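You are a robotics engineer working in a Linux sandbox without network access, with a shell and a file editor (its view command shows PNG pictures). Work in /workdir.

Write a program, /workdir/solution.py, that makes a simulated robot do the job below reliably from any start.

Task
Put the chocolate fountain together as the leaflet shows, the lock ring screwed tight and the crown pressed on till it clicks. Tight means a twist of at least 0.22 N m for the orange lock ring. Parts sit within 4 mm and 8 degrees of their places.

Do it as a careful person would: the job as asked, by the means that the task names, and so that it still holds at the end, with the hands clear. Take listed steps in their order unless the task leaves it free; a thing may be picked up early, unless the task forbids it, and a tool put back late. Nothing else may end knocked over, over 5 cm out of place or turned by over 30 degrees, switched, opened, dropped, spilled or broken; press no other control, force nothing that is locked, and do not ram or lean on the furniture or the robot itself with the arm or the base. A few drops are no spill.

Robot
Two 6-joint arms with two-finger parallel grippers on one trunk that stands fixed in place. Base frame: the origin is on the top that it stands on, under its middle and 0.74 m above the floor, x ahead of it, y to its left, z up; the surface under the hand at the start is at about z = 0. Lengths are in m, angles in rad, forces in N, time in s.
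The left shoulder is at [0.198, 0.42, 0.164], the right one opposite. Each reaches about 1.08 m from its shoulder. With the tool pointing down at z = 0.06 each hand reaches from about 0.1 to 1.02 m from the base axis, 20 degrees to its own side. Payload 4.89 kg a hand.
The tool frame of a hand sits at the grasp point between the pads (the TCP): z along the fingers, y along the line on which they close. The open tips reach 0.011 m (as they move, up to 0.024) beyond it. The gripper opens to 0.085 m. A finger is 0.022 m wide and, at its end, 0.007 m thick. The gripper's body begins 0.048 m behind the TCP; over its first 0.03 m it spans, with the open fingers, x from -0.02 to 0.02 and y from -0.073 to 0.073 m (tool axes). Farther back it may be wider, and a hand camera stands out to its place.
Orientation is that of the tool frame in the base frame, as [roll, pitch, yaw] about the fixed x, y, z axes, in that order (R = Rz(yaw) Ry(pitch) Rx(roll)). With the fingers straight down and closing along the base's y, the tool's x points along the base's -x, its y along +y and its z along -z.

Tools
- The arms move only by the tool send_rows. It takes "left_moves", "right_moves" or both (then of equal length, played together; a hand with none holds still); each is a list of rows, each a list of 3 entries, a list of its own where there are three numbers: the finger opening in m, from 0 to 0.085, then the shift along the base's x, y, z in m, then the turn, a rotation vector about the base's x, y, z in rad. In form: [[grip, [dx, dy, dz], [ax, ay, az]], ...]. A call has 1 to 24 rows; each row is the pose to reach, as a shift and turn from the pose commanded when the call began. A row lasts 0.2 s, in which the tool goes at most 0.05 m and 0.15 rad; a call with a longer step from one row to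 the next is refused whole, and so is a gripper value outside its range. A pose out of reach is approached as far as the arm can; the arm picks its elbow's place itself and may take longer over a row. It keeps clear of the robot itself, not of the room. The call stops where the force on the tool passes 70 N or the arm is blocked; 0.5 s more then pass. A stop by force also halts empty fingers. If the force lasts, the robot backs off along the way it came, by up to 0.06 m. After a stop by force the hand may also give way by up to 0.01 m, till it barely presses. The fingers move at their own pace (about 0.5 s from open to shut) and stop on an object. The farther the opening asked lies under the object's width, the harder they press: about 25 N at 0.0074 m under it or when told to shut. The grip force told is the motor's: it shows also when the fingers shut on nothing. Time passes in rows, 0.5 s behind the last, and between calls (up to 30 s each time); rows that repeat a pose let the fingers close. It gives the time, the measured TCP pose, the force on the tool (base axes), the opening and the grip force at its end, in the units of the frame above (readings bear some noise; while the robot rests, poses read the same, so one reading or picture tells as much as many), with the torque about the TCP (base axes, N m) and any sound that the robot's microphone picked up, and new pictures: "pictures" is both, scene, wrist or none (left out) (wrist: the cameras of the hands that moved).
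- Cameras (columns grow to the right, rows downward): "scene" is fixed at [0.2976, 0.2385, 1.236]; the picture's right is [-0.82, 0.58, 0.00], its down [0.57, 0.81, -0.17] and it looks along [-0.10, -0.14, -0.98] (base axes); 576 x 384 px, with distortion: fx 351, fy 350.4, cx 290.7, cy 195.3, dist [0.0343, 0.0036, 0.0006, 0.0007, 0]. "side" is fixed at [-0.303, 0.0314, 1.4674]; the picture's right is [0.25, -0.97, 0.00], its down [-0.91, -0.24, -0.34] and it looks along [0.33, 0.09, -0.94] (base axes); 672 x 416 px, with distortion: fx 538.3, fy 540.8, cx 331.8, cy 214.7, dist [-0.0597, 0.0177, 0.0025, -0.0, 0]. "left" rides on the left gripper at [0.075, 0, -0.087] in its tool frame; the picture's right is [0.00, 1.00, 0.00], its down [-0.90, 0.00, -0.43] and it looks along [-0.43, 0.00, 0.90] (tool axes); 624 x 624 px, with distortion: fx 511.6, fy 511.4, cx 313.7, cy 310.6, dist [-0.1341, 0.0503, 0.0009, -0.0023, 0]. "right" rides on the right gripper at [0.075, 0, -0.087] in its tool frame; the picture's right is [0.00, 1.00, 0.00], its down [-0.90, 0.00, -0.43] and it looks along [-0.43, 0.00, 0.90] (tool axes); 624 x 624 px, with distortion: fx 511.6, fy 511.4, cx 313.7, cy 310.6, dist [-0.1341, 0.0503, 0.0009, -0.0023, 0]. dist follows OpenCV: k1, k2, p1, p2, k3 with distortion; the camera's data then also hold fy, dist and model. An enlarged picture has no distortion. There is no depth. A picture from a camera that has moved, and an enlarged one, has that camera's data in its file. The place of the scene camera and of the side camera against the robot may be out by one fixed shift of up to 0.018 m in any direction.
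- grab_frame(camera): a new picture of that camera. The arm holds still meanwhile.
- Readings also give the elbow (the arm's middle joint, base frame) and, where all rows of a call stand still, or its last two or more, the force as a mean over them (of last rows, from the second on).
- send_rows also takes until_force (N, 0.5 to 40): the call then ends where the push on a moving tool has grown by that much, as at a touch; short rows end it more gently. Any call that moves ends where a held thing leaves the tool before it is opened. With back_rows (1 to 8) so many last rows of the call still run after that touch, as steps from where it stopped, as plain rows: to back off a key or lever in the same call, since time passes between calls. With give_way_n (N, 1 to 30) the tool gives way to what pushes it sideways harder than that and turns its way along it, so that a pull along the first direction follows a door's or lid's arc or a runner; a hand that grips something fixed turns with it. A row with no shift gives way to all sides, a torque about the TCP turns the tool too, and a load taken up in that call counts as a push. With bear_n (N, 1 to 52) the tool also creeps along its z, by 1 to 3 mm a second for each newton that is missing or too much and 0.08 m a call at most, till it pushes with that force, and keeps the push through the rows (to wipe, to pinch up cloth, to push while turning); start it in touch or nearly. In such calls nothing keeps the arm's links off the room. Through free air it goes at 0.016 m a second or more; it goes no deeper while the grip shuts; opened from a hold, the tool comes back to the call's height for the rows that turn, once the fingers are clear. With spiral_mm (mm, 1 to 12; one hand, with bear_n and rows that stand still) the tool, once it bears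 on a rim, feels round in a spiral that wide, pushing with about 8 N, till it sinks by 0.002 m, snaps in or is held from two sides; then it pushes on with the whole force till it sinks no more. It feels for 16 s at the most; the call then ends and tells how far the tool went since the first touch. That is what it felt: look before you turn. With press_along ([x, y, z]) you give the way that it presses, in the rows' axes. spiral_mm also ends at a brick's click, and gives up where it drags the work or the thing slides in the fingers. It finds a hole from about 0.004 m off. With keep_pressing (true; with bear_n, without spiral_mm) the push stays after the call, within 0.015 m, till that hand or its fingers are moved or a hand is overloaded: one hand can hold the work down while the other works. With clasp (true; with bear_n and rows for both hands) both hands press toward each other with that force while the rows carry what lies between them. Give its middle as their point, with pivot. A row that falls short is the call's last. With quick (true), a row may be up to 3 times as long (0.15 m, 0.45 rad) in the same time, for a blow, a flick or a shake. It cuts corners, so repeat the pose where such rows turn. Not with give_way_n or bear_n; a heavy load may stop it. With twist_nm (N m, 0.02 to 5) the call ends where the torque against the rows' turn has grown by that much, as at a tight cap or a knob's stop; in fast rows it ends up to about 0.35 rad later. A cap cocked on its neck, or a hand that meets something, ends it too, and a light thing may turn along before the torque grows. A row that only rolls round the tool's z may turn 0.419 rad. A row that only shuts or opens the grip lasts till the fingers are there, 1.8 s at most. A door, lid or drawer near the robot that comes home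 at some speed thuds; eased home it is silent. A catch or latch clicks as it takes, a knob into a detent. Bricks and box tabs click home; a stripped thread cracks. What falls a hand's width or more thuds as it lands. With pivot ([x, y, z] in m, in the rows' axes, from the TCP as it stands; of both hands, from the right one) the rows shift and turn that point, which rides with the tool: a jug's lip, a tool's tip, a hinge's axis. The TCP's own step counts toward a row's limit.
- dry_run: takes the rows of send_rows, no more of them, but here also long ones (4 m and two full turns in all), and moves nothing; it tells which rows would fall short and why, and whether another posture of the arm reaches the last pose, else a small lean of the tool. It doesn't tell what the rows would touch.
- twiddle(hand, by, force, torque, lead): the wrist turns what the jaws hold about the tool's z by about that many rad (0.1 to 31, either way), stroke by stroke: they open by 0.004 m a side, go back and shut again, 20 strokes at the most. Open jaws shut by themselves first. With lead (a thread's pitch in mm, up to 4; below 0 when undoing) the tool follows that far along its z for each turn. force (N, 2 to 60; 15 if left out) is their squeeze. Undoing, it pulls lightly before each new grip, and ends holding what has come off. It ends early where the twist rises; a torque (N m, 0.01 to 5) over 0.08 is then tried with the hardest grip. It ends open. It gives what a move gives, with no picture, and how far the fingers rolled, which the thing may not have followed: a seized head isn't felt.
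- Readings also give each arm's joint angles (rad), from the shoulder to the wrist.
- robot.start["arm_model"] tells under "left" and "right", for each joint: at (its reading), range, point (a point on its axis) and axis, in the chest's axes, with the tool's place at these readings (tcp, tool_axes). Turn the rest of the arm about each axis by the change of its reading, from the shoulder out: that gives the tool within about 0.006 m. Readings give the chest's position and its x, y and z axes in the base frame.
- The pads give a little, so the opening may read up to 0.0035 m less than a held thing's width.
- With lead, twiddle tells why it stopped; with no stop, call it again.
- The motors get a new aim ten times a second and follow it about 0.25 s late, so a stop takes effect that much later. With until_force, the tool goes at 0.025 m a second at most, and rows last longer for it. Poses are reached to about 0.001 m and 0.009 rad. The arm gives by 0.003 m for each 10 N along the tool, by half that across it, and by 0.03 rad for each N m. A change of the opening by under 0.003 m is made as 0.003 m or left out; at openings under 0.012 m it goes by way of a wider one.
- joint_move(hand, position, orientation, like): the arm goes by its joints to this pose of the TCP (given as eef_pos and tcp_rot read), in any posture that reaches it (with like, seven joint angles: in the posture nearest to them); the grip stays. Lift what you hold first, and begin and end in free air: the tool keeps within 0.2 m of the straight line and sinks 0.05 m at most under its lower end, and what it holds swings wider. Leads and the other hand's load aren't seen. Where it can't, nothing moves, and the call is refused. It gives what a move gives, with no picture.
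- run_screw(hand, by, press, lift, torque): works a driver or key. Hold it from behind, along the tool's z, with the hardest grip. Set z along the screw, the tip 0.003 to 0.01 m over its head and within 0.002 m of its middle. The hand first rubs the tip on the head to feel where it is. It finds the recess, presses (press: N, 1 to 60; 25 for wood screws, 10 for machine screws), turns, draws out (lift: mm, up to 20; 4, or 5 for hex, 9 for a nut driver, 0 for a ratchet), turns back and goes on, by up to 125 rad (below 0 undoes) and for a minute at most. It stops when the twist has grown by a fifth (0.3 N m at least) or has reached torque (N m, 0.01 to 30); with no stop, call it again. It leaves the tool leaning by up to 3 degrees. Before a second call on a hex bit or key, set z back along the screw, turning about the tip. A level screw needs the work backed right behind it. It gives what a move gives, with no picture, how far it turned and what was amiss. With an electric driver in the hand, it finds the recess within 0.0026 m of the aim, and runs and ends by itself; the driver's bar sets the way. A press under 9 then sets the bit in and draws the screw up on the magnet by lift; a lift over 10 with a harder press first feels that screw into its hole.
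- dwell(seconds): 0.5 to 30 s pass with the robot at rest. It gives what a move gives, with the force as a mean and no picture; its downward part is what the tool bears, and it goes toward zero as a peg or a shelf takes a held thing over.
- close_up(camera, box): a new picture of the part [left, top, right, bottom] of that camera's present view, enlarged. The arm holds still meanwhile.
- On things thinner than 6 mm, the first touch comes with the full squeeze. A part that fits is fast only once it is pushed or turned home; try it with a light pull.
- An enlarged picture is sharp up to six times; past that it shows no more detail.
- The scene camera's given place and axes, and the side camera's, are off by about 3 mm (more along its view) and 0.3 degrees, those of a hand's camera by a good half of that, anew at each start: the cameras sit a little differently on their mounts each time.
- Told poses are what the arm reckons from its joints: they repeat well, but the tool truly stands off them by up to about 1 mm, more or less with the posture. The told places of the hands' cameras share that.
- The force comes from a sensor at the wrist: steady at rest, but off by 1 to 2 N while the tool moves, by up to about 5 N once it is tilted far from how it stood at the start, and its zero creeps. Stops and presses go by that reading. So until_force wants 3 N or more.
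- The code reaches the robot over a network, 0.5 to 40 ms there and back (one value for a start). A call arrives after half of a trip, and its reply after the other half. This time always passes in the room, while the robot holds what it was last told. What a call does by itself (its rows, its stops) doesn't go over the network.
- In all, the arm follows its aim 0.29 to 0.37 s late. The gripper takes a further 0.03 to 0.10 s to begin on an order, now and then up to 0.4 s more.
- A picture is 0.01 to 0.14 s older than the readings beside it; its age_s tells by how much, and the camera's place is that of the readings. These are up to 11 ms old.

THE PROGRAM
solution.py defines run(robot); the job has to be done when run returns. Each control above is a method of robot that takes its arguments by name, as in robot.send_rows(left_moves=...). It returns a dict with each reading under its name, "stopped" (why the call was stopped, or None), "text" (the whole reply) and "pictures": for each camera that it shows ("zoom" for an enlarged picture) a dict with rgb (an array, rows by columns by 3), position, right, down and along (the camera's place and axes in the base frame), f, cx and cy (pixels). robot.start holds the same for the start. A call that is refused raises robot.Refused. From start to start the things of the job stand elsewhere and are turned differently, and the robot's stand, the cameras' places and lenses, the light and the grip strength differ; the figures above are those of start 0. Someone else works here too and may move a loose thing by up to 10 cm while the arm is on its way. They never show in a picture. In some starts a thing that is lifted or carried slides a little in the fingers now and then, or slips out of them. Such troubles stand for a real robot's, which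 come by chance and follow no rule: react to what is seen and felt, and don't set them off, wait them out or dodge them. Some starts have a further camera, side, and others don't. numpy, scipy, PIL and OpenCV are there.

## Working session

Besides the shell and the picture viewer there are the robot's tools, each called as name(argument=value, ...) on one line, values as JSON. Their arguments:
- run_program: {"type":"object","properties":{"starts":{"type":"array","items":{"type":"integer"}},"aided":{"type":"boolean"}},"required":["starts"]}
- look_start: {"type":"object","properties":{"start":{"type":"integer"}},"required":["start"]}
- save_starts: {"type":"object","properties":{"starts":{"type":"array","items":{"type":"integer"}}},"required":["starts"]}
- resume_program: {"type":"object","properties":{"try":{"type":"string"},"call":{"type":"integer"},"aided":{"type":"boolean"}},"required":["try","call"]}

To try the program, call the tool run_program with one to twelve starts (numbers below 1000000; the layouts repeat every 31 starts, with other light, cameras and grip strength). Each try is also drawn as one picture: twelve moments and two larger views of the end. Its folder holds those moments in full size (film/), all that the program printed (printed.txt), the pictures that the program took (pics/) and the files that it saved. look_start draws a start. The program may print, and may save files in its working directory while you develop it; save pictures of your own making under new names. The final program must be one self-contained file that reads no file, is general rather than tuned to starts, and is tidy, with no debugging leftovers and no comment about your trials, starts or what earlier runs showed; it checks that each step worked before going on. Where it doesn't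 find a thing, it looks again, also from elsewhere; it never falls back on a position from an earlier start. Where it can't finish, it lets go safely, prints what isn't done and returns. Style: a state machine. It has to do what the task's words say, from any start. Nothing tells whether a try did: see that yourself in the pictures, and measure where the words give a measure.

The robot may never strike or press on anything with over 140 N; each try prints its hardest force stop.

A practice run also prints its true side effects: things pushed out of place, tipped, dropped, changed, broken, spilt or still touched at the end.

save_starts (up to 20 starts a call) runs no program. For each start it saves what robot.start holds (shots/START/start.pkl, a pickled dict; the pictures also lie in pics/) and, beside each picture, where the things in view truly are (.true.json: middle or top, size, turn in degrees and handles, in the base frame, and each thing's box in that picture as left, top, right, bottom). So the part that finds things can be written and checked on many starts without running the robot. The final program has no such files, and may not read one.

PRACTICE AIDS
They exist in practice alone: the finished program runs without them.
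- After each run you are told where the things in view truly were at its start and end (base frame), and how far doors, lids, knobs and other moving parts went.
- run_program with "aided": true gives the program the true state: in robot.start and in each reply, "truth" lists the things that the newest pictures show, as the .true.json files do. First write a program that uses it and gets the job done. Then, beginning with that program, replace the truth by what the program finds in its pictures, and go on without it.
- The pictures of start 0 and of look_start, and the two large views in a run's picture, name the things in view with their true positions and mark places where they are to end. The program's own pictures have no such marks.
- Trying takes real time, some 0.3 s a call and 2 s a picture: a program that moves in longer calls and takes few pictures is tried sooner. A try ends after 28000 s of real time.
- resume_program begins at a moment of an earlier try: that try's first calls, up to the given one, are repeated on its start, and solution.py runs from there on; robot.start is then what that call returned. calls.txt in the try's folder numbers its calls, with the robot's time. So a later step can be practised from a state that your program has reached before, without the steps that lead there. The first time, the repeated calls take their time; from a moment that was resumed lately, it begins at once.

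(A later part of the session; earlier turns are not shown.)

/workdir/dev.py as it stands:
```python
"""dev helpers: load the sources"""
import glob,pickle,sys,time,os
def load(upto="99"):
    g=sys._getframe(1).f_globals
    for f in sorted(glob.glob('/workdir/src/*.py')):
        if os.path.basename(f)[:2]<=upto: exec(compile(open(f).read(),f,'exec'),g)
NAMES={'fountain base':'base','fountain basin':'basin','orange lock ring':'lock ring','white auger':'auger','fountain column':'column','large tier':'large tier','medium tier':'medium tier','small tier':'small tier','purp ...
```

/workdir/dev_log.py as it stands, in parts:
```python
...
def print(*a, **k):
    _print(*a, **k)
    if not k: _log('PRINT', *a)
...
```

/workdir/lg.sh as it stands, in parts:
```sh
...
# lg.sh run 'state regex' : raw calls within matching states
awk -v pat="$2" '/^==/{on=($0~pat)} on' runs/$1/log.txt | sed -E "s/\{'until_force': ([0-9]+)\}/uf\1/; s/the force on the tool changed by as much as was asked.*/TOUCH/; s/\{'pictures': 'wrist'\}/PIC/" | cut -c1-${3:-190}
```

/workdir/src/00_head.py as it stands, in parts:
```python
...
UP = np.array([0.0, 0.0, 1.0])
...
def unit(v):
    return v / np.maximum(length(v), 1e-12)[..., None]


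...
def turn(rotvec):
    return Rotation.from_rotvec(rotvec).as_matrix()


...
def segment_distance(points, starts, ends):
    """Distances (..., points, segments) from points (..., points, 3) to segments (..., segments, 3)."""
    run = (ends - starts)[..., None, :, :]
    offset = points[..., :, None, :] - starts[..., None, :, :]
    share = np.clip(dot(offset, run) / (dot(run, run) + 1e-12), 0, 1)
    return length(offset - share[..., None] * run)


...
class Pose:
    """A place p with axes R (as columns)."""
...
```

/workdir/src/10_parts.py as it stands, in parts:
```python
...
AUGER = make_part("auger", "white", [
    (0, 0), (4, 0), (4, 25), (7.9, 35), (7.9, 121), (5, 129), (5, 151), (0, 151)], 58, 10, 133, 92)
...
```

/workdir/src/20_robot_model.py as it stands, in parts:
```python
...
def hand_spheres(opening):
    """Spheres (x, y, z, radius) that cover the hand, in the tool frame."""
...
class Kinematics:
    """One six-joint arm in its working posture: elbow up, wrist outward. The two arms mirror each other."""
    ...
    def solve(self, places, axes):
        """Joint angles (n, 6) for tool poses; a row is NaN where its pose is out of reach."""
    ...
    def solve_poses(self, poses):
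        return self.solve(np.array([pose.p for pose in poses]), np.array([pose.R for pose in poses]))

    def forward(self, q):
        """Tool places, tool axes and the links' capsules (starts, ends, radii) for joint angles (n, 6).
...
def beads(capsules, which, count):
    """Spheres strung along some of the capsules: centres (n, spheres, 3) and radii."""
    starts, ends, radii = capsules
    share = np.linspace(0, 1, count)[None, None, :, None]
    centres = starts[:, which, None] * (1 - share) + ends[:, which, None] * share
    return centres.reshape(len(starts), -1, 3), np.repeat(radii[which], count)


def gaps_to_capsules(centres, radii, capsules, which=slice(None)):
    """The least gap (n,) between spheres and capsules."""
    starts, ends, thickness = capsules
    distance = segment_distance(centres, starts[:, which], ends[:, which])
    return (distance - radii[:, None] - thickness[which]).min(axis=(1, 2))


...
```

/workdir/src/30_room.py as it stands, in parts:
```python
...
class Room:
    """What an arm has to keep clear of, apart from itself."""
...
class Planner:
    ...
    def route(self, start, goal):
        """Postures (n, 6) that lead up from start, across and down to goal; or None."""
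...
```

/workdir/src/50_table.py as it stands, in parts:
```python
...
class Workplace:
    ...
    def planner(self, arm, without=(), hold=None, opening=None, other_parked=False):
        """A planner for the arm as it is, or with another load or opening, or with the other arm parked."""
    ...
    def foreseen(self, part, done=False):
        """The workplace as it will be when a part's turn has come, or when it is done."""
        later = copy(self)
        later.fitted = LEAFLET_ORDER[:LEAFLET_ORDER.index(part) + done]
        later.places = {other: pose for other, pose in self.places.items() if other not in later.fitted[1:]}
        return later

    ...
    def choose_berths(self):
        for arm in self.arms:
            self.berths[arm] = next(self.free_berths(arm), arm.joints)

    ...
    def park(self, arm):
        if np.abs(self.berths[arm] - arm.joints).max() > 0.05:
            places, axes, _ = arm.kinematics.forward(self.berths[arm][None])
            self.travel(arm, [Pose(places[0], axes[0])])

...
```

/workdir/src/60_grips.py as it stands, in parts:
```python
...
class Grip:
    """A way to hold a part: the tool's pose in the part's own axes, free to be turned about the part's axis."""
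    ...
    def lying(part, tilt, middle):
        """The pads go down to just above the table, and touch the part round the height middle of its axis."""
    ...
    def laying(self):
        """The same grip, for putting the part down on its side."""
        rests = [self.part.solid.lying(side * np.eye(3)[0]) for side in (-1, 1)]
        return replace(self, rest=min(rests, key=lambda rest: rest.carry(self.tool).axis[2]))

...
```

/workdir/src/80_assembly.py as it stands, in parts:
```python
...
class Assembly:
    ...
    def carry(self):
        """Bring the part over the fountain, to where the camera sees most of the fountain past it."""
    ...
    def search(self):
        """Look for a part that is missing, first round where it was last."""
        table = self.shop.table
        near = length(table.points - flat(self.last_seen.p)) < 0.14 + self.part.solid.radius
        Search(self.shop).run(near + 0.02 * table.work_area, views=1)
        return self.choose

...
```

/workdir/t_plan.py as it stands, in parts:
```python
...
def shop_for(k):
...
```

```bash
cd /workdir; cat > t_g.py <<'EOF'
from dev import *;load('60')
import re,collections
d=pickle.load(open('shots/1/start.pkl','rb'));K=Kinematics(d['arm_model']['left'])
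def gaps(q,g):
    p,R,own=K.forward(q);h=hand_spheres(g);hand=(p[:,None]+np.einsum('nij,kj->nki',R,h[:,:3]),h[:,3])
    w=beads(own,[6,7],9)
    return (segment_distance(hand[0],own[0],own[1])[0]-h[:,3:]-own[2])[:,:5],(segment_distance(w[0],own[0],own[1])[0]-w[1][:,None]-own[2])[:,:4]
R=Rotation.from_euler('xyz',[3.14,-0.735,3.138]).as_matrix()
for z in np.arange(.12,.02,-.01):
    q=K.solve(np.array([[.18,.4642,z]]),R[None]);H,W=gaps(q,.078);print(round(z,3),q.round(2),(H.min(0)*1e3).round(),H.argmin(0),(W.min(0)*1e3).round())
D=pickle.load(open('runs/025_start1/probe.pkl','rb'));C=collections.Counter();out=[]
for far,near,R,g,text in D:
    m=re.search(r'\(row (\d): (.*?); short by ([\d.]+) m and ([\d.]+)',text);C[m and m[1]+m[2][:30]]+=1
    if not m or m[1]!='5' or 'body' not in m[2] or float(m[4])>.01: continue
    p=near+float(m[3])*unit(far-near);q=K.solve(p[None],R[None])
    if np.isnan(q[0,0]):continue
    H,W=gaps(q,g);i,j=np.unravel_index(H.argmin(),H.shape);out.append((W.min(),H.min(),i,j,g,float(m[3])))
print(C);o=np.array(out);b=o[o[:,0]>.047];print(len(b),np.unique(b[:,5]).round(3))
for j in range(5):
    for nm,I in (('body',[0,1,2,6]),('cam',[3,4]),('box',[5]),('knuck',[7,8,9,14,15,16]),('fing',[10,11,17,18]),('tip',[12,13,19,20])):
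      for g in (.05,.066,.078):
        s=b[(b[:,3]==j)&np.isin(b[:,2],I)&(b[:,4]==g)]
        if len(s): print('   ',j,nm,g,len(s),np.percentile(s[:,1]*1e3,[0,25,50,75,100]).round())
EOF
python3 t_g.py; grep -n -B3 -A3 "   !! 106" runs/024_start1/log.txt | cut -c1-250
```

```text
0.12 [[-0.64 -0.41  2.5   1.47  1.99 -0.51]] [65. 43. 28. 46. 62.] [12 12 10 10  3] [264. 144. 158. 139.]
0.11 [[-0.64 -0.39  2.52  1.51  1.99 -0.51]] [58. 43. 31. 48. 62.] [12 12 10 10  3] [255. 137. 150. 133.]
0.1 [[-0.64 -0.36  2.54  1.55  1.99 -0.51]] [52. 43. 34. 51. 62.] [12 12 10 10  3] [246. 130. 143. 127.]
0.09 [[-0.64 -0.34  2.56  1.59  1.99 -0.51]] [47. 43. 38. 55. 62.] [12 12 10 10  3] [238. 124. 136. 120.]
0.08 [[-0.64 -0.31  2.58  1.64  1.99 -0.51]] [42. 43. 43. 60. 62.] [12 12 10 10  3] [229. 118. 129. 114.]
0.07 [[-0.64 -0.28  2.59  1.68  1.99 -0.51]] [37. 43. 47. 64. 62.] [12 12  3  9  3] [220. 112. 122. 109.]
0.06 [[-0.64 -0.25  2.61  1.73  1.99 -0.51]] [34. 43. 45. 68. 62.] [12 12  3  8  3] [212. 106. 115. 103.]
0.05 [[-0.64 -0.22  2.62  1.78  1.99 -0.51]] [31. 43. 44. 72. 62.] [12 12  3  8  3] [203. 101. 109.  97.]
0.04 [[-0.64 -0.18  2.64  1.83  1.99 -0.51]] [29. 45. 43. 77. 62.] [12 12  3  8  3] [195.  95. 103.  92.]
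0.03 [[-0.64 -0.14  2.65  1.89  1.99 -0.51]] [28. 47. 43. 82. 62.] [12 12  3  8  3] [187.  91.  97.  87.]
Counter({"5the arm would meet the robot's": 782, '4joint 6 at its end (1 is at th': 118})
733 [0.033 0.039 0.04  0.042 0.043 0.045 0.046 0.047 0.048 0.049 0.05  0.051
 0.052 0.053 0.055 0.056 0.058 0.059 0.06  0.061 0.062 0.064 0.065 0.067
 0.068 0.07  0.071 0.073 0.074 0.076 0.077 0.079 0.08  0.082 0.083 0.085
 0.086 0.088 0.089 0.091 0.092 0.093 0.094 0.095 0.096 0.097 0.098 0.1
 0.101 0.102 0.104 0.105 0.107 0.108 0.111 0.113 0.114 0.116 0.117 0.119
 0.122 0.123 0.125 0.126 0.128 0.129 0.132 0.137 0.138]
    0 tip 0.05 51 [-1. 17. 23. 30. 37.]
    0 tip 0.066 78 [ 0. 24. 30. 33. 41.]
    0 tip 0.078 58 [ 8. 22. 28. 35. 40.]
    1 tip 0.05 20 [ 6. 14. 20. 25. 31.]
    1 tip 0.066 10 [ 9. 15. 20. 32. 35.]
    1 tip 0.078 9 [14. 16. 21. 32. 32.]
    2 cam 0.05 112 [-4.  8. 15. 21. 34.]
    2 cam 0.066 90 [-1.  9. 14. 18. 29.]
    2 cam 0.078 93 [-3. 10. 16. 21. 35.]
    2 knuck 0.05 42 [14. 23. 28. 33. 36.]
    2 knuck 0.066 25 [ 9. 23. 26. 29. 32.]
    2 knuck 0.078 16 [17. 23. 27. 29. 39.]
    2 fing 0.05 19 [18. 27. 29. 30. 36.]
    2 fing 0.066 37 [18. 25. 27. 29. 33.]
    2 fing 0.078 50 [ 7. 23. 25. 27. 37.]
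    2 tip 0.05 6 [22. 25. 31. 32. 32.]
    2 tip 0.066 8 [22. 27. 29. 30. 32.]
    2 tip 0.078 9 [19. 24. 29. 30. 31.]
200-== recover lock ring t=249.0 call=104 cpu=54 
201-  105 t=250.0  l2 [78,[0.0,0.0,0.0]]  -> [180.4,464.2,50.3] [-3.14,-0.734,-3.138] F[-2.0,0.0,0.6] M[0.04,-0.25,-0.01] w0.0781 g0.0  
202-  106 t=250.9  l7 [78,[0.0,0.0,85.0]]  -> [180.5,464.2,51.4] [-3.14,-0.733,-3.138] F[-1.6,-0.1,-0.1] M[0.04,-0.16,-0.02] w0.0781 g0.0  {'left hand out of reach, approached as far as the arm can': "row 1 (row 1: the arm would meet the robot's body
203:   !! 106 {'left hand out of reach, approached as far as the arm can': "row 1 (row 1: the arm would meet the robot's body; short by 0.005 m and 0.0 rad)"} [-0.646, -0.22, 0.0, 2.62, 1.773, 1.983, -0.506]
204-PRINT lock ring: the left arm fell short of its aim
205-== give_up lock ring t=250.9 call=106 cpu=54 
206-== recover lock ring t=250.9 call=106 cpu=54 
```

```bash
cd /workdir; sed -n 188,199p runs/024_start1/log.txt | cut -c1-250; cat > t_g.py <<'EOF'
from dev import *;load('60')
import re,collections
from scipy.optimize import least_squares
d=pickle.load(open('shots/1/start.pkl','rb'));K=Kinematics(d['arm_model']['left'])
Q=[];G=[]
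for far,near,R,g,text in pickle.load(open('runs/025_start1/probe.pkl','rb')):
    m=re.search(r'\(row (\d): (.*?); short by ([\d.]+) m and ([\d.]+)',text)
    if not m or m[1]!='5' or 'body' not in m[2] or float(m[4])>.01: continue
    p=near+float(m[3])*unit(far-near);q=K.solve(p[None],R[None])
    if not np.isnan(q[0,0]):Q.append(q[0]);G.append(g)
Q=np.array(Q);G=np.array(G);p,R,own=K.forward(Q)
W=gaps_to_capsules(*beads(own,[6,7],9),own,slice(0,4));print(np.sort(W*1e3)[:60].round())
k=W>.047;Q=Q[k];G=G[k];p,R,own=K.forward(Q)
def model(x,full=False):
    S=x.reshape(-1,4);S=np.vstack([S,S*[1,-1,1,1]])
    c=p[:,None]+np.einsum('nij,kj->nki',R,S[:,:3]);D=(segment_distance(c,own[0],own[1])-S[:,3:]-own[2])[:,:,:4]
    return D if full else D.min(axis=(1,2))-.04
for x0 in ([0,0,0,.02, 0,0,-.07,.04, .08,0,-.098,.01],[0,.03,0,.01, 0,.04,-.06,.02, .08,0,-.098,.01, 0,0,-.15,.04,0,.04,-.03,.02]):
    r=least_squares(model,np.array(x0,float)+1e-3,loss='soft_l1',f_scale=.002)
    print((r.x.reshape(-1,4)*1e3).round(),np.percentile(r.fun*1e3,[1,5,25,50,75,95,99]).round(1))
    D=model(r.x,True);print(collections.Counter((int(i//4)%(len(x0)//4),int(i%4)) for i in D.reshape(len(D),-1).argmin(1)))
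EOF
python3 t_g.py
```

```text
  100 t=243.9  l1 [78,[0.0,0.0,0.0]] {'pictures': 'wrist'} -> [179.5,463.9,110.4] [-3.14,-0.733,3.136] F[-1.6,0.1,0.9] M[0.02,-0.24,-0.01] w0.0781 g0.1  
   fit#25 locate_resting lock ring e=0.86 c=1.00 d=0.23 p=[171.9 464.1   0.1] moved=[0.2 0.1 0. ] lean=0.0 true_err [-0.1  0.1  0.1] tilt 0
== reach lock ring t=243.9 call=100 cpu=54 
  101 t=245.7  l5 [78,[0.5,0.2,-53.5]]  -> [180.5,464.4,56.4] [-3.14,-0.735,-3.136] F[-1.7,0.2,0.7] M[0.01,-0.25,0.01] w0.0781 g0.2  
  102 t=247.1  l9 [78,[-0.5,-0.3,-31.5]] {'until_force': 5} -> [180.2,464.3,49.3] [-3.14,-0.735,-3.138] F[-2.2,0.1,0.2] M[0.0,-0.25,0.0] w0.0781 g0.1  {'left hand out of reach, approached as far as the arm can': "row 4 (row 4: the arm would meet the 
   !! 102 {'left hand out of reach, approached as far as the arm can': "row 4 (row 4: the arm would meet the robot's body; short by 0.006 m and 0.0 rad)"} [-0.646, -0.213, 0.0, 2.623, 1.784, 1.983, -0.506]
PRINT lock ring: the left arm fell short of its aim
== recover lock ring t=247.1 call=102 cpu=54 
  103 t=248.2  l2 [78,[0.0,0.0,0.0]]  -> [180.2,464.3,49.3] [-3.14,-0.735,-3.138] F[-1.9,-0.3,0.4] M[0.05,-0.24,-0.02] w0.0781 g0.1  
  104 t=249.0  l7 [78,[0.0,0.0,85.0]]  -> [180.4,464.2,50.3] [-3.14,-0.733,-3.138] F[-2.0,0.1,0.3] M[0.03,-0.23,0.0] w0.0781 g0.0  {'left hand out of reach, approached as far as the arm can': "row 1 (row 1: the arm would meet the robot's body; short 
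   !! 104 {'left hand out of reach, approached as far as the arm can': "row 1 (row 1: the arm would meet the robot's body; short by 0.006 m and 0.0 rad)"} [-0.646, -0.216, 0.0, 2.621, 1.778, 1.983, -0.506]
PRINT lock ring: the left arm fell short of its aim
[38. 38. 39. 39. 39. 39. 39. 39. 39. 39. 39. 39. 39. 39. 39. 39. 39. 39.
 39. 39. 39. 39. 39. 39. 40. 40. 40. 40. 40. 40. 40. 40. 40. 40. 41. 41.
 41. 43. 44. 44. 44. 45. 45. 45. 45. 45. 46. 46. 47. 47. 47. 48. 48. 49.
 49. 49. 49. 49. 49. 50.]
[[ -0.  49.  12.  -3.]
 [ -2.  -0. -89.  55.]
 [-23.  64. -71. -14.]] [-16.1 -12.4  -4.4  -0.1   4.6  12.5  23.3]
Counter({(1, 2): 409, (0, 0): 232, (0, 2): 59, (0, 1): 33})
[[  -1.   46.   23.  -11.]
 [  -0.   29.  -60.   27.]
 [ -98.   57.  -82.  -50.]
 [  19.   -0. -141.   57.]
 [  -7.   31. -118.    5.]] [-16.4 -10.4  -4.3   0.    3.7  13.7  18.4]
Counter({(1, 2): 306, (0, 0): 250, (3, 2): 133, (0, 1): 26, (0, 2): 15, (2, 2): 3})
```

```bash
cd /workdir; awk '/INJECT drop auger/{on=1} on' runs/024_start2/log.txt | sed -E "s/\{'until_force': ([0-9]+)\}/uf\1/; s/\{'pictures': 'wrist'\}/PIC/; s/ M\[[^]]*\]//" | cut -c1-230 | head -120
```

```text
(no output)
```

View /workdir/runs/024_start2/film.png

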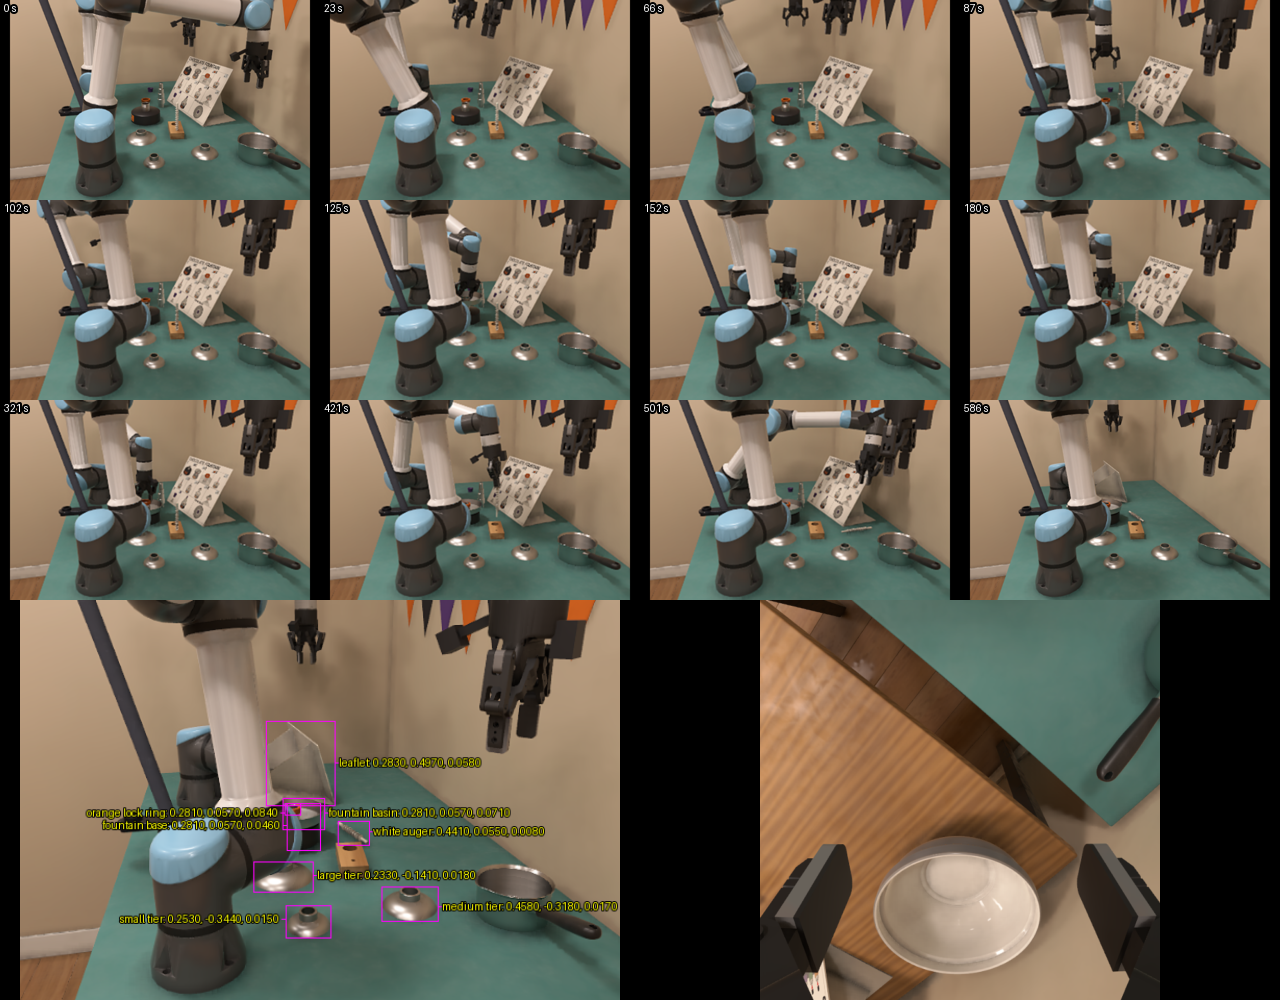

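```bash
cd /workdir; cat > l2.sh <<'EOF'
#!/bin/bash
# l2.sh run from_call to_call [width]
awk -v a=$2 -v b=$3 '/^  [0-9]+ t=/{n=$1} n>=a && n<=b' runs/$1/log.txt | grep -v "^   !!" | sed -E "s/\{'until_force': ([0-9]+)\}/uf\1/; s/\{'pictures': 'wrist'\}/PIC/; s/ M\[[^]]*\]//; s/the force on the tool changed by as much as was asked.*/TOUCH/; s/ t=[0-9.]+ call=[0-9]+ cpu=[0-9]+//; s/ +/ /g; s/leaflet .*//" | cut -c1-${4:-170}
EOF
chmod +x l2.sh; ./l2.sh 024_start2 98 170
```

```text
 98 t=433.0 l2 [34,[0.0,0.0,0.0]] -> [544.5,-147.0,291.5] [3.137,0.421,0.061] F[1.1,-0.3,0.9] w0.0339 g0.0 
 99 t=434.5 l7 [34,[0.0,0.0,85.0]] -> [543.5,-146.2,332.8] [3.131,0.412,0.061] F[1.5,-0.2,0.4] w0.0339 g0.0 {'left hand out of reach, approached as far as the arm can': '
PRINT auger: the left arm fell short of its aim
== recover auger 
 100 t=435.5 l2 [34,[0.0,0.0,0.0]] -> [543.4,-146.0,332.7] [3.133,0.414,0.061] F[1.5,-0.3,0.3] w0.0339 g0.1 
== search auger 
 101 t=439.1 r12 [85,[-140.4,322.7,40.6]] -> [294.3,-335.2,449.5] [-3.136,0.131,3.14] F[0.4,0.6,-0.2] w0.0853 g0.1 
 102 t=440.0 r1 [85,[0.0,0.0,0.0]] PIC -> [294.3,-335.1,449.4] [-3.138,0.129,3.138] F[0.7,0.8,-0.1] w0.0853 g0.0 
 103 t=442.9 l5 [34,[79.7,5.9,-95.0]] -> [623.1,-139.3,238.6] [3.141,0.233,-0.002] F[0.4,-0.2,0.0] w0.0339 g0.1 
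 104 t=443.8 l1 [34,[0.0,0.0,0.0]] PIC -> [623.1,-139.4,238.4] [3.141,0.232,-0.002] F[0.5,-0.3,0.1] w0.0339 g0.1 
 fit#30 locate_resting auger e=0.57 c=0.72 d=0.43 p=[ 506.2 -148.8 7.9] moved=[ 3.5 -3.2 -2. ] lean=90.0 true_err [ 0.5 0.4 -0.1] tilt 90
 places {'large tier': [229, -137, 0], 'medium tier': [455, -315, 0], 'small tier': [250, -341, 0], 'base': [281, 57, 0], 'crown': [388, 545, 0], 'column': [398, 238, 6],
== choose auger 
 105 t=450.1 r12 [85,[140.1,-322.6,-40.8]] -> [434.8,-657.4,408.6] [3.14,0.0,2.274] F[-0.9,0.2,0.1] w0.0853 g0.0 
== approach auger left tilt -70 gap 0.006 at [ 0.549 -0.145 0.028] spot [0.25 0.3 0. ]
 106 t=452.2 l7 [28,[-74.2,-5.9,-124.9]] -> [548.5,-145.8,113.1] [3.14,0.348,0.082] F[1.0,-0.3,0.8] w0.0281 g0.1 
 107 t=453.0 l1 [28,[0.0,0.0,0.0]] PIC -> [548.4,-145.7,113.2] [3.14,0.347,0.084] F[0.9,-0.1,0.9] w0.0281 g0.0 
 fit#31 locate_resting auger e=0.46 c=0.50 d=0.45 p=[ 506.4 -148.6 7.9] moved=[ 0.2 0.2 -0. ] lean=90.0 true_err [ 0.8 -1.3 -0.1] tilt 90
PRINT auger: it is not where it was
== recover auger 
 108 t=454.4 l2 [28,[0.0,0.0,0.0]] -> [548.4,-145.7,113.1] [3.14,0.347,0.084] F[0.8,-0.3,0.8] w0.0281 g0.0 
 109 t=456.5 l7 [28,[0.0,0.0,85.0]] -> [548.7,-145.8,198.0] [3.14,0.347,0.084] F[0.5,0.0,0.1] w0.0281 g0.0 
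== search auger 
 110 t=459.9 l11 [28,[-71.5,216.8,251.9]] -> [477.0,71.4,450.1] [-3.141,0.126,0.787] F[0.4,-0.1,-0.5] w0.0281 g0.1 
 111 t=460.8 l1 [28,[0.0,0.0,0.0]] PIC -> [477.1,71.1,450.0] [-3.14,0.126,0.787] F[0.6,-0.4,-0.5] w0.0281 g0.1 
 112 t=464.4 l9 [28,[116.7,61.1,-146.3]] -> [594.3,131.9,304.1] [3.141,0.234,1.046] F[-0.1,0.1,0.3] w0.0281 g0.0 
 113 t=465.3 l1 [28,[0.0,0.0,0.0]] PIC -> [594.1,131.9,304.1] [3.141,0.234,1.046] F[0.0,0.0,0.7] w0.0281 g0.0 
 fit#32 locate_resting auger e=0.24 c=0.11 d=0.60 p=[570.3 75.4 6. ] moved=[ 2.5 -17.6 -0.3] lean=0.0 true_err [-10.7 218.4 73.5] tilt 90
 114 t=469.9 l16 [28,[-230.6,320.4,155.7]] -> [363.5,452.3,459.6] [3.138,-0.22,0.787] F[0.6,0.0,-0.8] w0.0281 g0.0 
 115 t=470.7 l1 [28,[0.0,0.0,0.0]] PIC -> [363.1,452.7,459.5] [3.14,-0.22,0.787] F[0.3,-0.1,-0.7] w0.0281 g0.1 
 116 t=475.4 l15 [28,[87.6,-280.3,-221.9]] -> [451.0,172.2,237.5] [3.14,0.229,0.524] F[0.7,0.1,0.5] w0.0281 g0.1 
 117 t=476.3 l1 [28,[0.0,0.0,0.0]] PIC -> [451.0,172.6,237.5] [3.138,0.229,0.524] F[0.7,-0.1,0.6] w0.0281 g0.1 
 fit#33 locate_resting auger e=0.08 c=0.00 d=1.35 p=[411.5 209.2 7.9] moved=[-2.9 -4.9 0. ] lean=90.0 true_err [-174.4 276.8 -0.1] tilt 90
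 118 t=478.9 l8 [28,[53.7,181.5,66.2]] -> [504.7,354.2,303.5] [-3.138,0.236,0.518] F[0.3,-0.2,0.4] w0.0281 g0.0 
 119 t=479.8 l1 [28,[0.0,0.0,0.0]] PIC -> [504.7,353.9,303.5] [-3.136,0.234,0.518] F[0.3,-0.2,0.4] w0.0281 g0.1 
 fit#34 locate_resting auger e=0.13 c=-0.14 d=0.75 p=[464.1 314.4 6. ] moved=[ 3.7 -18.2 -0.1] lean=0.0 true_err [-116.9 457.4 73.5] tilt 90
 120 t=482.0 l6 [28,[28.6,-156.8,0.2]] -> [533.5,197.4,304.2] [-3.14,0.225,0.525] F[0.5,0.0,0.1] w0.0281 g0.2 
 121 t=482.9 l1 [28,[0.0,0.0,0.0]] PIC -> [533.2,197.2,304.2] [-3.141,0.227,0.525] F[0.5,0.5,0.4] w0.0281 g0.0 
 fit#35 locate_resting auger e=0.13 c=-0.16 d=0.74 p=[493.1 165.2 6. ] moved=[ 5.9 -6.3 0. ] lean=0.0 true_err [-87.9 308.2 73.5] tilt 90
 122 t=487.7 r17 [85,[-145.8,361.4,49.8]] -> [289.0,-296.1,458.3] [-3.14,-0.216,-2.36] F[0.4,-0.2,0.5] w0.0853 g0.1 
 123 t=488.5 r1 [85,[0.0,0.0,0.0]] PIC -> [289.0,-296.2,458.4] [-3.142,-0.214,-2.362] F[-0.1,0.1,0.0] w0.0853 g0.0 
 124 t=492.9 l12 [28,[83.5,-314.4,-66.6]] -> [617.0,-117.0,237.5] [-3.141,0.227,0.525] F[0.7,0.1,0.1] w0.0281 g0.1 
 125 t=493.7 l1 [28,[0.0,0.0,0.0]] PIC -> [616.9,-117.1,237.5] [-3.141,0.227,0.525] F[0.5,-0.2,0.5] w0.0281 g0.0 
 fit#36 locate_resting auger e=0.65 c=0.70 d=1.99 p=[ 511. -146.4 16.7] moved=[8.2 2. 8.8] lean=94.5 true_err [5.1 1.6 2.8] tilt 90
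 places {'large tier': [229, -137, 0], 'medium tier': [455, -315, 0], 'small tier': [250, -341, 0], 'base': [281, 57, 0], 'crown': [388, 545, 0], 'column': [398, 238, 6],
== choose auger 
 126 t=501.2 r17 [85,[145.4,-361.5,-49.8]] -> [433.7,-657.7,408.8] [3.14,-0.005,2.276] F[0.0,0.9,1.5] w0.0853 g0.1 
== approach auger left tilt -110 gap 0.012 at [ 0.545 -0.144 0.035] spot [0.25 0.25 0. ]
 127 t=504.1 l11 [40,[-71.8,-27.1,-117.8]] -> [545.4,-144.4,119.8] [3.138,-0.265,0.071] F[-0.3,-0.8,-0.6] w0.04 g0.1 
 128 t=505.0 l1 [40,[0.0,0.0,0.0]] PIC -> [545.3,-144.4,119.8] [3.138,-0.265,0.071] F[-0.4,-0.8,-0.9] w0.04 g0.0 
 fit#37 locate_resting auger e=0.66 c=0.78 d=0.30 p=[ 505.2 -148.8 7.8] moved=[-5.9 -2.4 -8.9] lean=90.0 true_err [-0.6 0.4 -0.2] tilt 90
== reach auger 
 129 t=507.0 l5 [40,[-7.6,-1.7,-59.4]] -> [538.1,-146.0,60.1] [-3.14,-0.349,0.08] F[-0.3,-0.9,-1.2] w0.04 g0.1 
 130 t=509.4 l9 [40,[-0.4,-0.1,-31.6]] uf5 -> [537.1,-146.4,28.5] [-3.14,-0.349,0.079] F[-0.1,-0.8,-0.8] w0.04 g0.2 
 131 t=510.3 l1 [40,[0.0,0.0,0.0]] PIC -> [537.2,-146.4,28.7] [-3.14,-0.349,0.08] F[-0.1,-0.9,-0.8] w0.04 g0.1 
 fit#38 locate_resting auger e=0.52 c=0.85 d=0.27 p=[ 506.1 -148.9 7.9] moved=[ 1. -0.1 0.1] lean=90.0 true_err [ 0.4 0.4 -0.1] tilt 90
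== grasp auger 
 132 t=512.4 l2 [0,[0.0,0.0,0.0]] -> [537.2,-146.3,28.8] [-3.14,-0.349,0.08] F[-0.2,-0.8,-0.5] w0.0159 g43.2 
 133 t=514.5 l7 [0,[0.0,0.0,35.0]] -> [537.5,-146.3,63.7] [-3.14,-0.349,0.08] F[-0.4,-1.0,-2.0] w0.0159 g42.9 
 134 t=516.1 l5 [0,[-0.3,0.0,50.1]] -> [536.6,-146.3,113.9] [-3.14,-0.349,0.08] F[-0.1,-0.5,-1.8] w0.0159 g43.0 
== set_down auger 
 135 t=520.7 l19 [0,[-70.3,294.6,143.8]] -> [466.3,148.4,256.7] [-3.14,-0.074,1.869] F[1.2,-1.0,-1.5] w0.0159 g42.5 
 136 t=525.1 l19 [0,[-184.4,120.0,-142.9]] -> [281.8,268.1,115.0] [-3.142,-0.354,-2.609] F[1.0,-1.7,1.6] w0.0159 g42.4 
 137 t=526.0 l1 [0,[0.0,0.0,0.0]] PIC -> [282.0,268.2,115.0] [3.142,-0.353,-2.611] F[0.7,-1.4,1.1] w0.0159 g42.9 
 fit#39 measure_hold auger e=0.31 c=0.63 d=0.41 p=[309.1 284.1 94.2] moved=[0.3 0.1 0.2] lean=89.8 true_err [-0. -0.1 1.4] tilt 92
PRINT auger: it can't be made out in the hand
== recover auger 
 138 t=528.0 l4 [0,[0.0,0.0,18.0]] -> [281.7,268.5,132.4] [3.14,-0.353,-2.613] F[0.9,-0.5,0.0] w0.0159 g42.3 
== set_down auger 
 139 t=529.3 l3 [0,[0.1,-0.1,-18.6]] -> [282.4,268.1,114.6] [-3.135,-0.347,-2.621] F[1.7,-2.1,2.2] w0.0159 g42.5 
 140 t=530.2 l1 [0,[0.0,0.0,0.0]] PIC -> [282.4,268.3,114.5] [-3.135,-0.345,-2.621] F[1.7,-1.8,1.4] w0.0159 g42.7 
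 fit#40 measure_hold auger e=0.31 c=0.62 d=0.42 p=[309.8 283.9 93.9] moved=[0.3 0.1 0.2] lean=90.3 true_err [ 0.4 -0.7 1.5] tilt 92
PRINT auger: it can't be made out in the hand
== recover auger 
 141 t=532.1 l4 [0,[0.0,0.0,18.3]] -> [282.3,268.3,131.8] [-3.136,-0.345,-2.623] F[0.6,-0.3,0.0] w0.0159 g42.6 
== set_down auger 
 142 t=533.1 l1 [0,[-0.5,0.1,-18.0]] -> [281.5,268.3,115.2] [-3.14,-0.354,-2.611] F[1.7,-2.2,2.8] w0.0159 g42.8 
 143 t=534.0 l1 [0,[0.0,0.0,0.0]] PIC -> [281.4,268.4,115.1] [-3.141,-0.353,-2.611] F[2.0,-2.4,2.1] w0.0159 g42.8 
 fit#41 measure_hold auger e=0.34 c=0.57 d=0.41 p=[308.5 284.2 94.3] moved=[0.3 0.1 0.2] lean=89.8 true_err [0.3 0.1 1.5] tilt 91
PRINT auger: it can't be made out in the hand
== recover auger 
 144 t=535.9 l4 [0,[0.0,0.0,17.9]] -> [281.6,268.4,132.3] [-3.141,-0.353,-2.611] F[0.6,-0.3,-0.1] w0.0159 g42.6 
== set_down auger 
 145 t=536.9 l1 [0,[0.2,-0.0,-18.5]] -> [282.1,268.1,114.2] [3.135,-0.347,-2.618] F[1.7,-1.7,2.1] w0.0157 g42.8 
 146 t=537.7 l1 [0,[0.0,0.0,0.0]] PIC -> [282.0,268.1,114.1] [3.135,-0.346,-2.618] F[1.9,-1.8,1.4] w0.0157 g43.1 
 fit#42 measure_hold auger e=0.37 c=0.56 d=0.40 p=[309.2 283.9 93.5] moved=[0.2 0.1 0.2] lean=90.2 true_err [-0.3 -0.7 1.2] tilt 92
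PRINT auger: it can't be made out in the hand
== recover auger 
 147 t=539.7 l4 [0,[0.0,0.0,18.7]] -> [281.8,268.2,132.6] [3.135,-0.346,-2.618] F[0.9,-0.4,0.1] w0.0157 g43.0 
== set_down auger 
 148 t=541.1 l3 [0,[0.1,0.2,-18.8]] -> [282.1,268.0,114.3] [-3.135,-0.348,-2.621] F[1.8,-2.4,2.6] w0.0157 g43.7 
 149 t=541.9 l1 [0,[0.0,0.0,0.0]] PIC -> [282.1,268.2,114.2] [-3.135,-0.346,-2.621] F[2.0,-2.1,2.2] w0.0157 g42.9 
 fit#43 measure_hold auger e=0.35 c=0.58 d=0.39 p=[309.5 283.8 93.6] moved=[0.2 0.1 0.2] lean=90.2 true_err [-0. 0.2 1.3] tilt 92
PRINT auger: it can't be made out in the hand
== recover auger 
 150 t=543.8 l4 [0,[0.0,0.0,18.6]] -> [281.4,268.4,132.2] [-3.136,-0.345,-2.623] F[0.8,-0.4,0.3] w0.0157 g42.8 
== set_down auger 
 151 t=545.1 l3 [0,[0.5,-0.0,-18.4]] -> [283.2,267.7,114.5] [3.142,-0.353,-2.62] F[1.7,-2.5,2.8] w0.0157 g42.6 
 152 t=546.0 l1 [0,[0.0,0.0,0.0]] PIC -> [283.1,267.8,114.4] [3.142,-0.353,-2.62] F[2.0,-2.1,2.3] w0.0157 g43.0 
 fit#44 measure_hold auger e=0.37 c=0.59 d=0.39 p=[310.3 283.4 93.6] moved=[0.2 0.1 0.2] lean=89.8 true_err [-0.2 -0.2 1.9] tilt 91
PRINT auger: it can't be made out in the hand
== recover auger 
 153 t=547.9 l4 [0,[0.0,0.0,18.6]] -> [282.1,268.6,132.8] [3.14,-0.353,-2.62] F[1.0,-0.4,0.1] w0.0157 g42.7 
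== set_down auger 
 154 t=548.9 l1 [0,[-0.2,-0.2,-19.0]] -> [283.0,267.9,113.8] [-3.14,-0.354,-2.611] F[2.7,-2.3,2.5] w0.0157 g42.8 
 155 t=549.7 l1 [0,[0.0,0.0,0.0]] PIC -> [282.0,268.2,113.8] [3.141,-0.351,-2.611] F[2.5,-2.0,1.6] w0.0157 g43.4 
 fit#45 measure_hold auger e=0.40 c=0.58 d=0.39 p=[309.1 284.1 93. ] moved=[0.2 0.1 0.2] lean=89.9 true_err [-0.1 -0. 1.2] tilt 91
 156 t=552.4 l5 [0,[-0.5,0.2,-45.2]] -> [298.1,268.6,93.6] [-3.135,-0.349,-2.612] F[4.1,0.6,3.6] w0.0157 g43.0 stopped in row 5 (left hand): the force on the tool passed 
PRINT auger: the left arm was stopped: stopped in row 5 (left hand): the force on the tool passed its limit at 70 N (the readings are from after the stop); the commanded 
== recover auger 
 157 t=554.2 l6 [0,[0.0,0.0,39.1]] -> [298.0,268.4,131.8] [-3.135,-0.353,-2.613] F[0.7,-0.4,0.2] w0.0157 g43.2 {'stops so far': '1, the hardest at 70 N'}
== set_down auger 
 158 t=555.6 l3 [0,[-16.3,-0.2,-18.2]] -> [281.4,268.0,113.8] [-3.141,-0.346,-2.618] F[0.7,-0.1,0.8] w0.0157 g42.8 {'stops so far': '1, the hardest at 70 N'}
 159 t=556.5 l1 [0,[0.0,0.0,0.0]] PIC -> [281.5,268.0,113.9] [-3.14,-0.346,-2.618] F[0.7,-0.1,0.9] w0.0157 g42.8 {'stops so far': '1, the hardest at 70 N'}
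 fit#46 measure_hold auger e=0.46 c=0.62 d=0.39 p=[308.9 283.7 93.3] moved=[0.1 0. 0. ] lean=90.2 true_err [0.4 0.1 1. ] tilt 92
 160 t=558.8 l5 [0,[0.1,0.1,-45.3]] -> [298.2,269.1,94.2] [-3.131,-0.349,-2.616] F[5.1,0.2,4.1] w0.0157 g42.9 stopped in row 5 (left hand): the force on the tool passed i
PRINT auger: the left arm was stopped: stopped in row 5 (left hand): the force on the tool passed its limit at 70 N (the readings are from after the stop); the commanded 
== give_up auger 
== recover auger 
 161 t=560.4 l5 [0,[0.0,0.0,38.5]] -> [296.0,268.7,130.4] [-3.133,-0.353,-2.615] F[0.4,-0.4,0.3] w0.0157 g42.8 {'stops so far': '2, the hardest at 70 N'}
== set_down auger 
 162 t=565.6 l22 [0,[163.3,-254.0,-16.8]] -> [459.1,14.7,113.5] [-3.14,-0.351,1.831] F[1.4,-0.6,-0.7] w0.0157 g43.0 {'stops so far': '2, the hardest at 70 N'}
 163 t=566.5 l1 [0,[0.0,0.0,0.0]] PIC -> [459.3,14.9,113.6] [-3.14,-0.351,1.831] F[1.3,-0.4,-0.7] w0.0157 g42.9 {'stops so far': '2, the hardest at 70 N'}
 fit#47 measure_hold auger e=0.48 c=0.80 d=0.39 p=[467.3 -15.6 92.8] moved=[-0. -0. -0.] lean=89.9 true_err [0.1 0.5 0.9] tilt 91
 164 t=568.7 l5 [0,[-0.1,-0.1,-45.0]] -> [459.7,14.8,68.6] [3.136,-0.349,1.834] F[1.2,-0.3,-0.6] w0.0157 g43.0 {'stops so far': '2, the hardest at 70 N'}
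 165 t=571.3 l10 [0,[-0.5,-0.0,-32.0]] uf5 -> [459.0,14.8,37.0] [-3.138,-0.352,1.831] F[0.9,-0.7,-0.6] w0.0157 g42.3 {'stops so far': '2, the hardest at 70 N'}
 166 t=574.1 l12 [0,[0.2,-0.0,-11.4]] uf3 -> [459.3,14.6,28.6] [-3.141,-0.351,1.833] F[1.1,-0.4,-0.3] w0.0157 g42.4 stopped in row 11 (left hand): TOUCH
 167 t=575.4 l2 [40,[0.0,0.0,0.0]] -> [459.3,14.6,28.6] [-3.141,-0.351,1.833] F[1.0,-0.3,-0.8] w0.0403 g0.0 {'stops so far': '2, the hardest at 70 N'}
 168 t=578.6 l13 [40,[0.0,0.0,172.4]] -> [458.9,14.6,201.1] [3.142,-0.349,1.833] F[1.1,-0.5,-0.9] w0.0403 g0.0 {'stops so far': '2, the hardest at 70 N'}
 169 t=582.2 l14 [40,[102.4,251.9,217.2]] -> [561.2,267.4,418.0] [3.091,-0.219,2.621] F[1.1,-0.3,-0.4] w0.0403 g0.1 {'stops so far': '2, the hardest at 70 N'}
 170 t=585.7 l14 [40,[-126.8,390.3,-9.4]] -> [435.0,657.2,408.5] [-3.14,0.0,-2.264] F[0.5,-0.8,-0.1] w0.0403 g0.1 {'stops so far': '2, the hardest at 70 N'}
PRINT Not done: auger, column, large tier, medium tier, small tier, crown
== end t=585.7 calls=170 cpu=71
```

```bash
cd /workdir; grep "   places" runs/024_start2/log.txt | sed 's/.*leaflet/leaflet/'; ls runs/024_start2/film runs/024_start2/pics | tail -50 | tr '\n' ' '; cat mont.py
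```

```text
leaflet (array([0.5 , 0.11, 0.  ]), array([0.98, 0.21])) bounds [[-1.0, -0.77], [0.78, 0.79]]
leaflet (array([0.5 , 0.11, 0.  ]), array([0.98, 0.21])) bounds [[-1.0, -0.77], [0.78, 0.79]]
leaflet (array([0.5 , 0.11, 0.  ]), array([0.98, 0.21])) bounds [[-1.0, -0.78], [0.78, 0.79]]
110_left.json 110_left.png 112_left.json 112_left.png 115_left.json 115_left.png 129_right.json 129_right.png 131_left.json 131_left.png 135_left.json 135_left.png 139_left.json 139_left.png 141_left.json 141_left.png 144_left.json 144_left.png 146_left.json 146_left.png 148_left.json 148_left.png 150_left.json 150_left.png 152_right.json 152_right.png 154_left.json 154_left.png 158_left.json 158_left.png 161_left.json 161_left.png 167_left.json 167_left.png 171_left.json 171_left.png 174_left.json 174_left.png 177_left.json 177_left.png 180_left.json 180_left.png 183_left.json 183_left.png 186_left.json 186_left.png 190_left.json 190_left.png 195_left.json 195_left.png import cv2,sys,numpy as np
def montage(files,out,cols,w=None,labels=None):
    ims=[]
    for i,f in enumerate(files):
        im=cv2.imread(f) if isinstance(f,str) else f.copy()
        if w: im=cv2.resize(im,(w,int(im.shape[0]*w/im.shape[1])),interpolation=cv2.INTER_AREA if w<im.shape[1] else cv2.INTER_CUBIC)
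        if labels: cv2.putText(im,str(labels[i]),(4,16),0,.55,(0,255,255),2)
        ims.append(im)
    H=max(i.shape[0] for i in ims);W=max(i.shape[1] for i in ims)
    rows=(len(ims)+cols-1)//cols
    o=np.zeros((rows*H,cols*W,3),np.uint8)
    for k,im in enumerate(ims): o[k//cols*H:k//cols*H+im.shape[0],k%cols*W:k%cols*W+im.shape[1]]=im
    cv2.imwrite(out,o)
if __name__=='__main__':
    out,cols,w=sys.argv[1],int(sys.argv[2]),int(sys.argv[3])
    fs=sys.argv[4:]
    montage(fs,out,cols,w,[f.split('/')[-1][:-4] for f in fs])
```

```bash
cd /workdir; ls runs/024_start2/film | tr '\n' ' '; python3 mont.py m.png 4 320 runs/024_start2/pics/{131_left,135_left,139_left,141_left,144_left,148_left,150_left,154_left,158_left,161_left,167_left,195_left}.png
```

```text
00_0s.png 01_23s.png 02_66s.png 03_87s.png 04_102s.png 05_125s.png 06_152s.png 07_180s.png 08_321s.png 09_421s.png 10_501s.png 11_586s.png 
```

View /workdir/m.png

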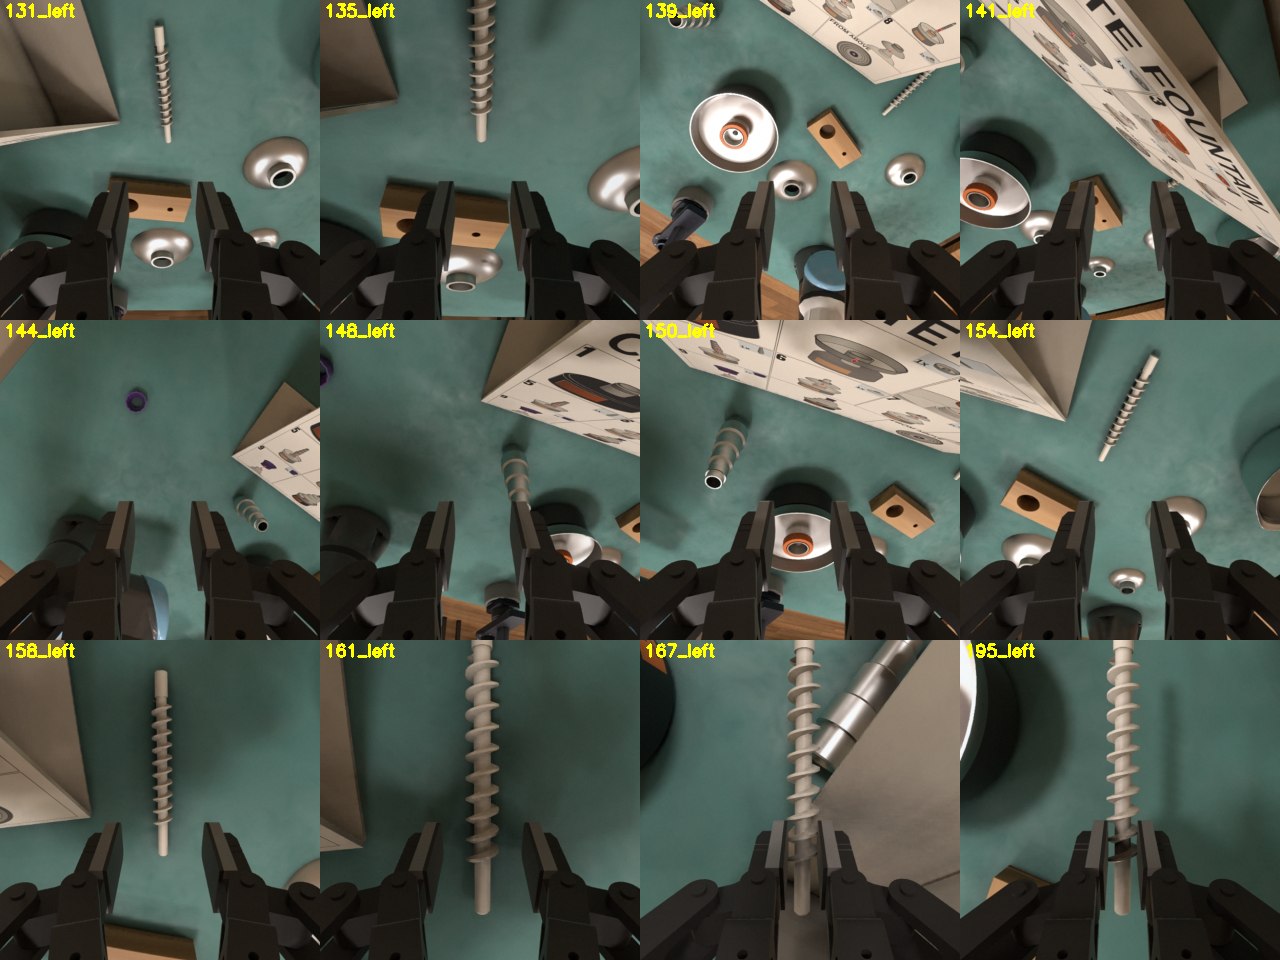

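```bash
cd /workdir; ls runs/024_start2/; grep -E "^ *13[56]\b" runs/024_start2/calls.txt | cut -c1-600; python3 - <<'EOF'
import json
print(json.load(open('/workdir/runs/024_start2/pics/161_left.json')).keys())
EOF
```

```text
calls.txt
film
film.png
fits.pkl
log.txt
pics
printed.txt
solution.py
135 520.7 s send_rows
136 525.1 s send_rows
dict_keys(['position', 'right', 'down', 'along', 'f', 'cx', 'cy', 'fy', 'dist', 'model', 'age_s'])
```

```bash
cd /workdir; cat > t_g.py <<'EOF'
from t_plan import *
w=shop_for(2);true=w.leaflet;print(true.p,true.R[:2,0])
for a in w.arms+w.arms[:1]: w.choose_berths();w.park(a)
w=w.foreseen(AUGER);del w.places[AUGER];w.leaflet=Pose(np.array([.5,.11,0]),turn(np.radians(12)*UP));w.bounds=np.array([[-1,-.78],[.78,.79]])
arm=w.arms[0];E=lambda p,r:Pose(np.array(p)/1e3,Rotation.from_euler('xyz',r).as_matrix())
a=E([536.6,-146.3,113.9],[-3.14,-0.349,0.08]);b=E([281.8,268.1,115.0],[-3.142,-0.354,-2.609])
hold=Grip.lying(AUGER,np.radians(-110),.0378).laying().hold;print(a.carry(hold.pose).p,a.carry(hold.pose).axis)
pl=w.planner(arm,(),hold,.016);q=pl.route(*arm.kinematics.solve_poses([a,b]))
p,R,own=arm.kinematics.forward(q)
for i in range(0,len(q),4):
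    out=[]
    for lf in (w.leaflet,true):
        room=Room(None,np.zeros((0,4)),lf,np.array([[-9,-9],[9,9.]]))
        out+=[room.gaps((p[i]+s[:,:3]@R[i].T)[None],s[:,3])[0] for s in (pl.hand,pl.load)]
    print(i,p[i].round(3),(np.array(out)*1e3).round())
EOF
OMP_NUM_THREADS=1 python3 t_g.py
```

```text
[0.49327298 0.12158693 0.        ] [0.98162718 0.190809  ]
[ 0.50397962 -0.14890216  0.09329571] [ 9.96758025e-01  8.04576591e-02 -6.54427741e-05]
0 [ 0.537 -0.146  0.114] [54. 36. 47. 46.]
4 [ 0.537 -0.146  0.161] [82. 40. 75. 48.]
8 [ 0.537 -0.146  0.208] [109.  42. 102.  52.]
12 [ 0.54  -0.113  0.227] [113.  29. 107.  22.]
16 [ 0.539 -0.048  0.239] [109.  28. 103.  23.]
20 [0.528 0.014 0.248] [111.  44. 105.  40.]
24 [0.51  0.071 0.254] [119.  74. 115.  71.]
28 [0.484 0.122 0.257] [134. 115. 131. 113.]
32 [0.453 0.166 0.257] [151. 158. 148. 155.]
36 [0.417 0.203 0.254] [172. 171. 170. 168.]
40 [0.379 0.232 0.248] [196. 186. 195. 184.]
44 [0.339 0.252 0.239] [219. 205. 217. 203.]
48 [0.3   0.265 0.227] [233. 225. 232. 225.]
52 [0.282 0.268 0.208] [234. 230. 234. 229.]
56 [0.282 0.268 0.162] [207. 202. 206. 201.]
60 [0.282 0.268 0.115] [179. 175. 179. 174.]
```

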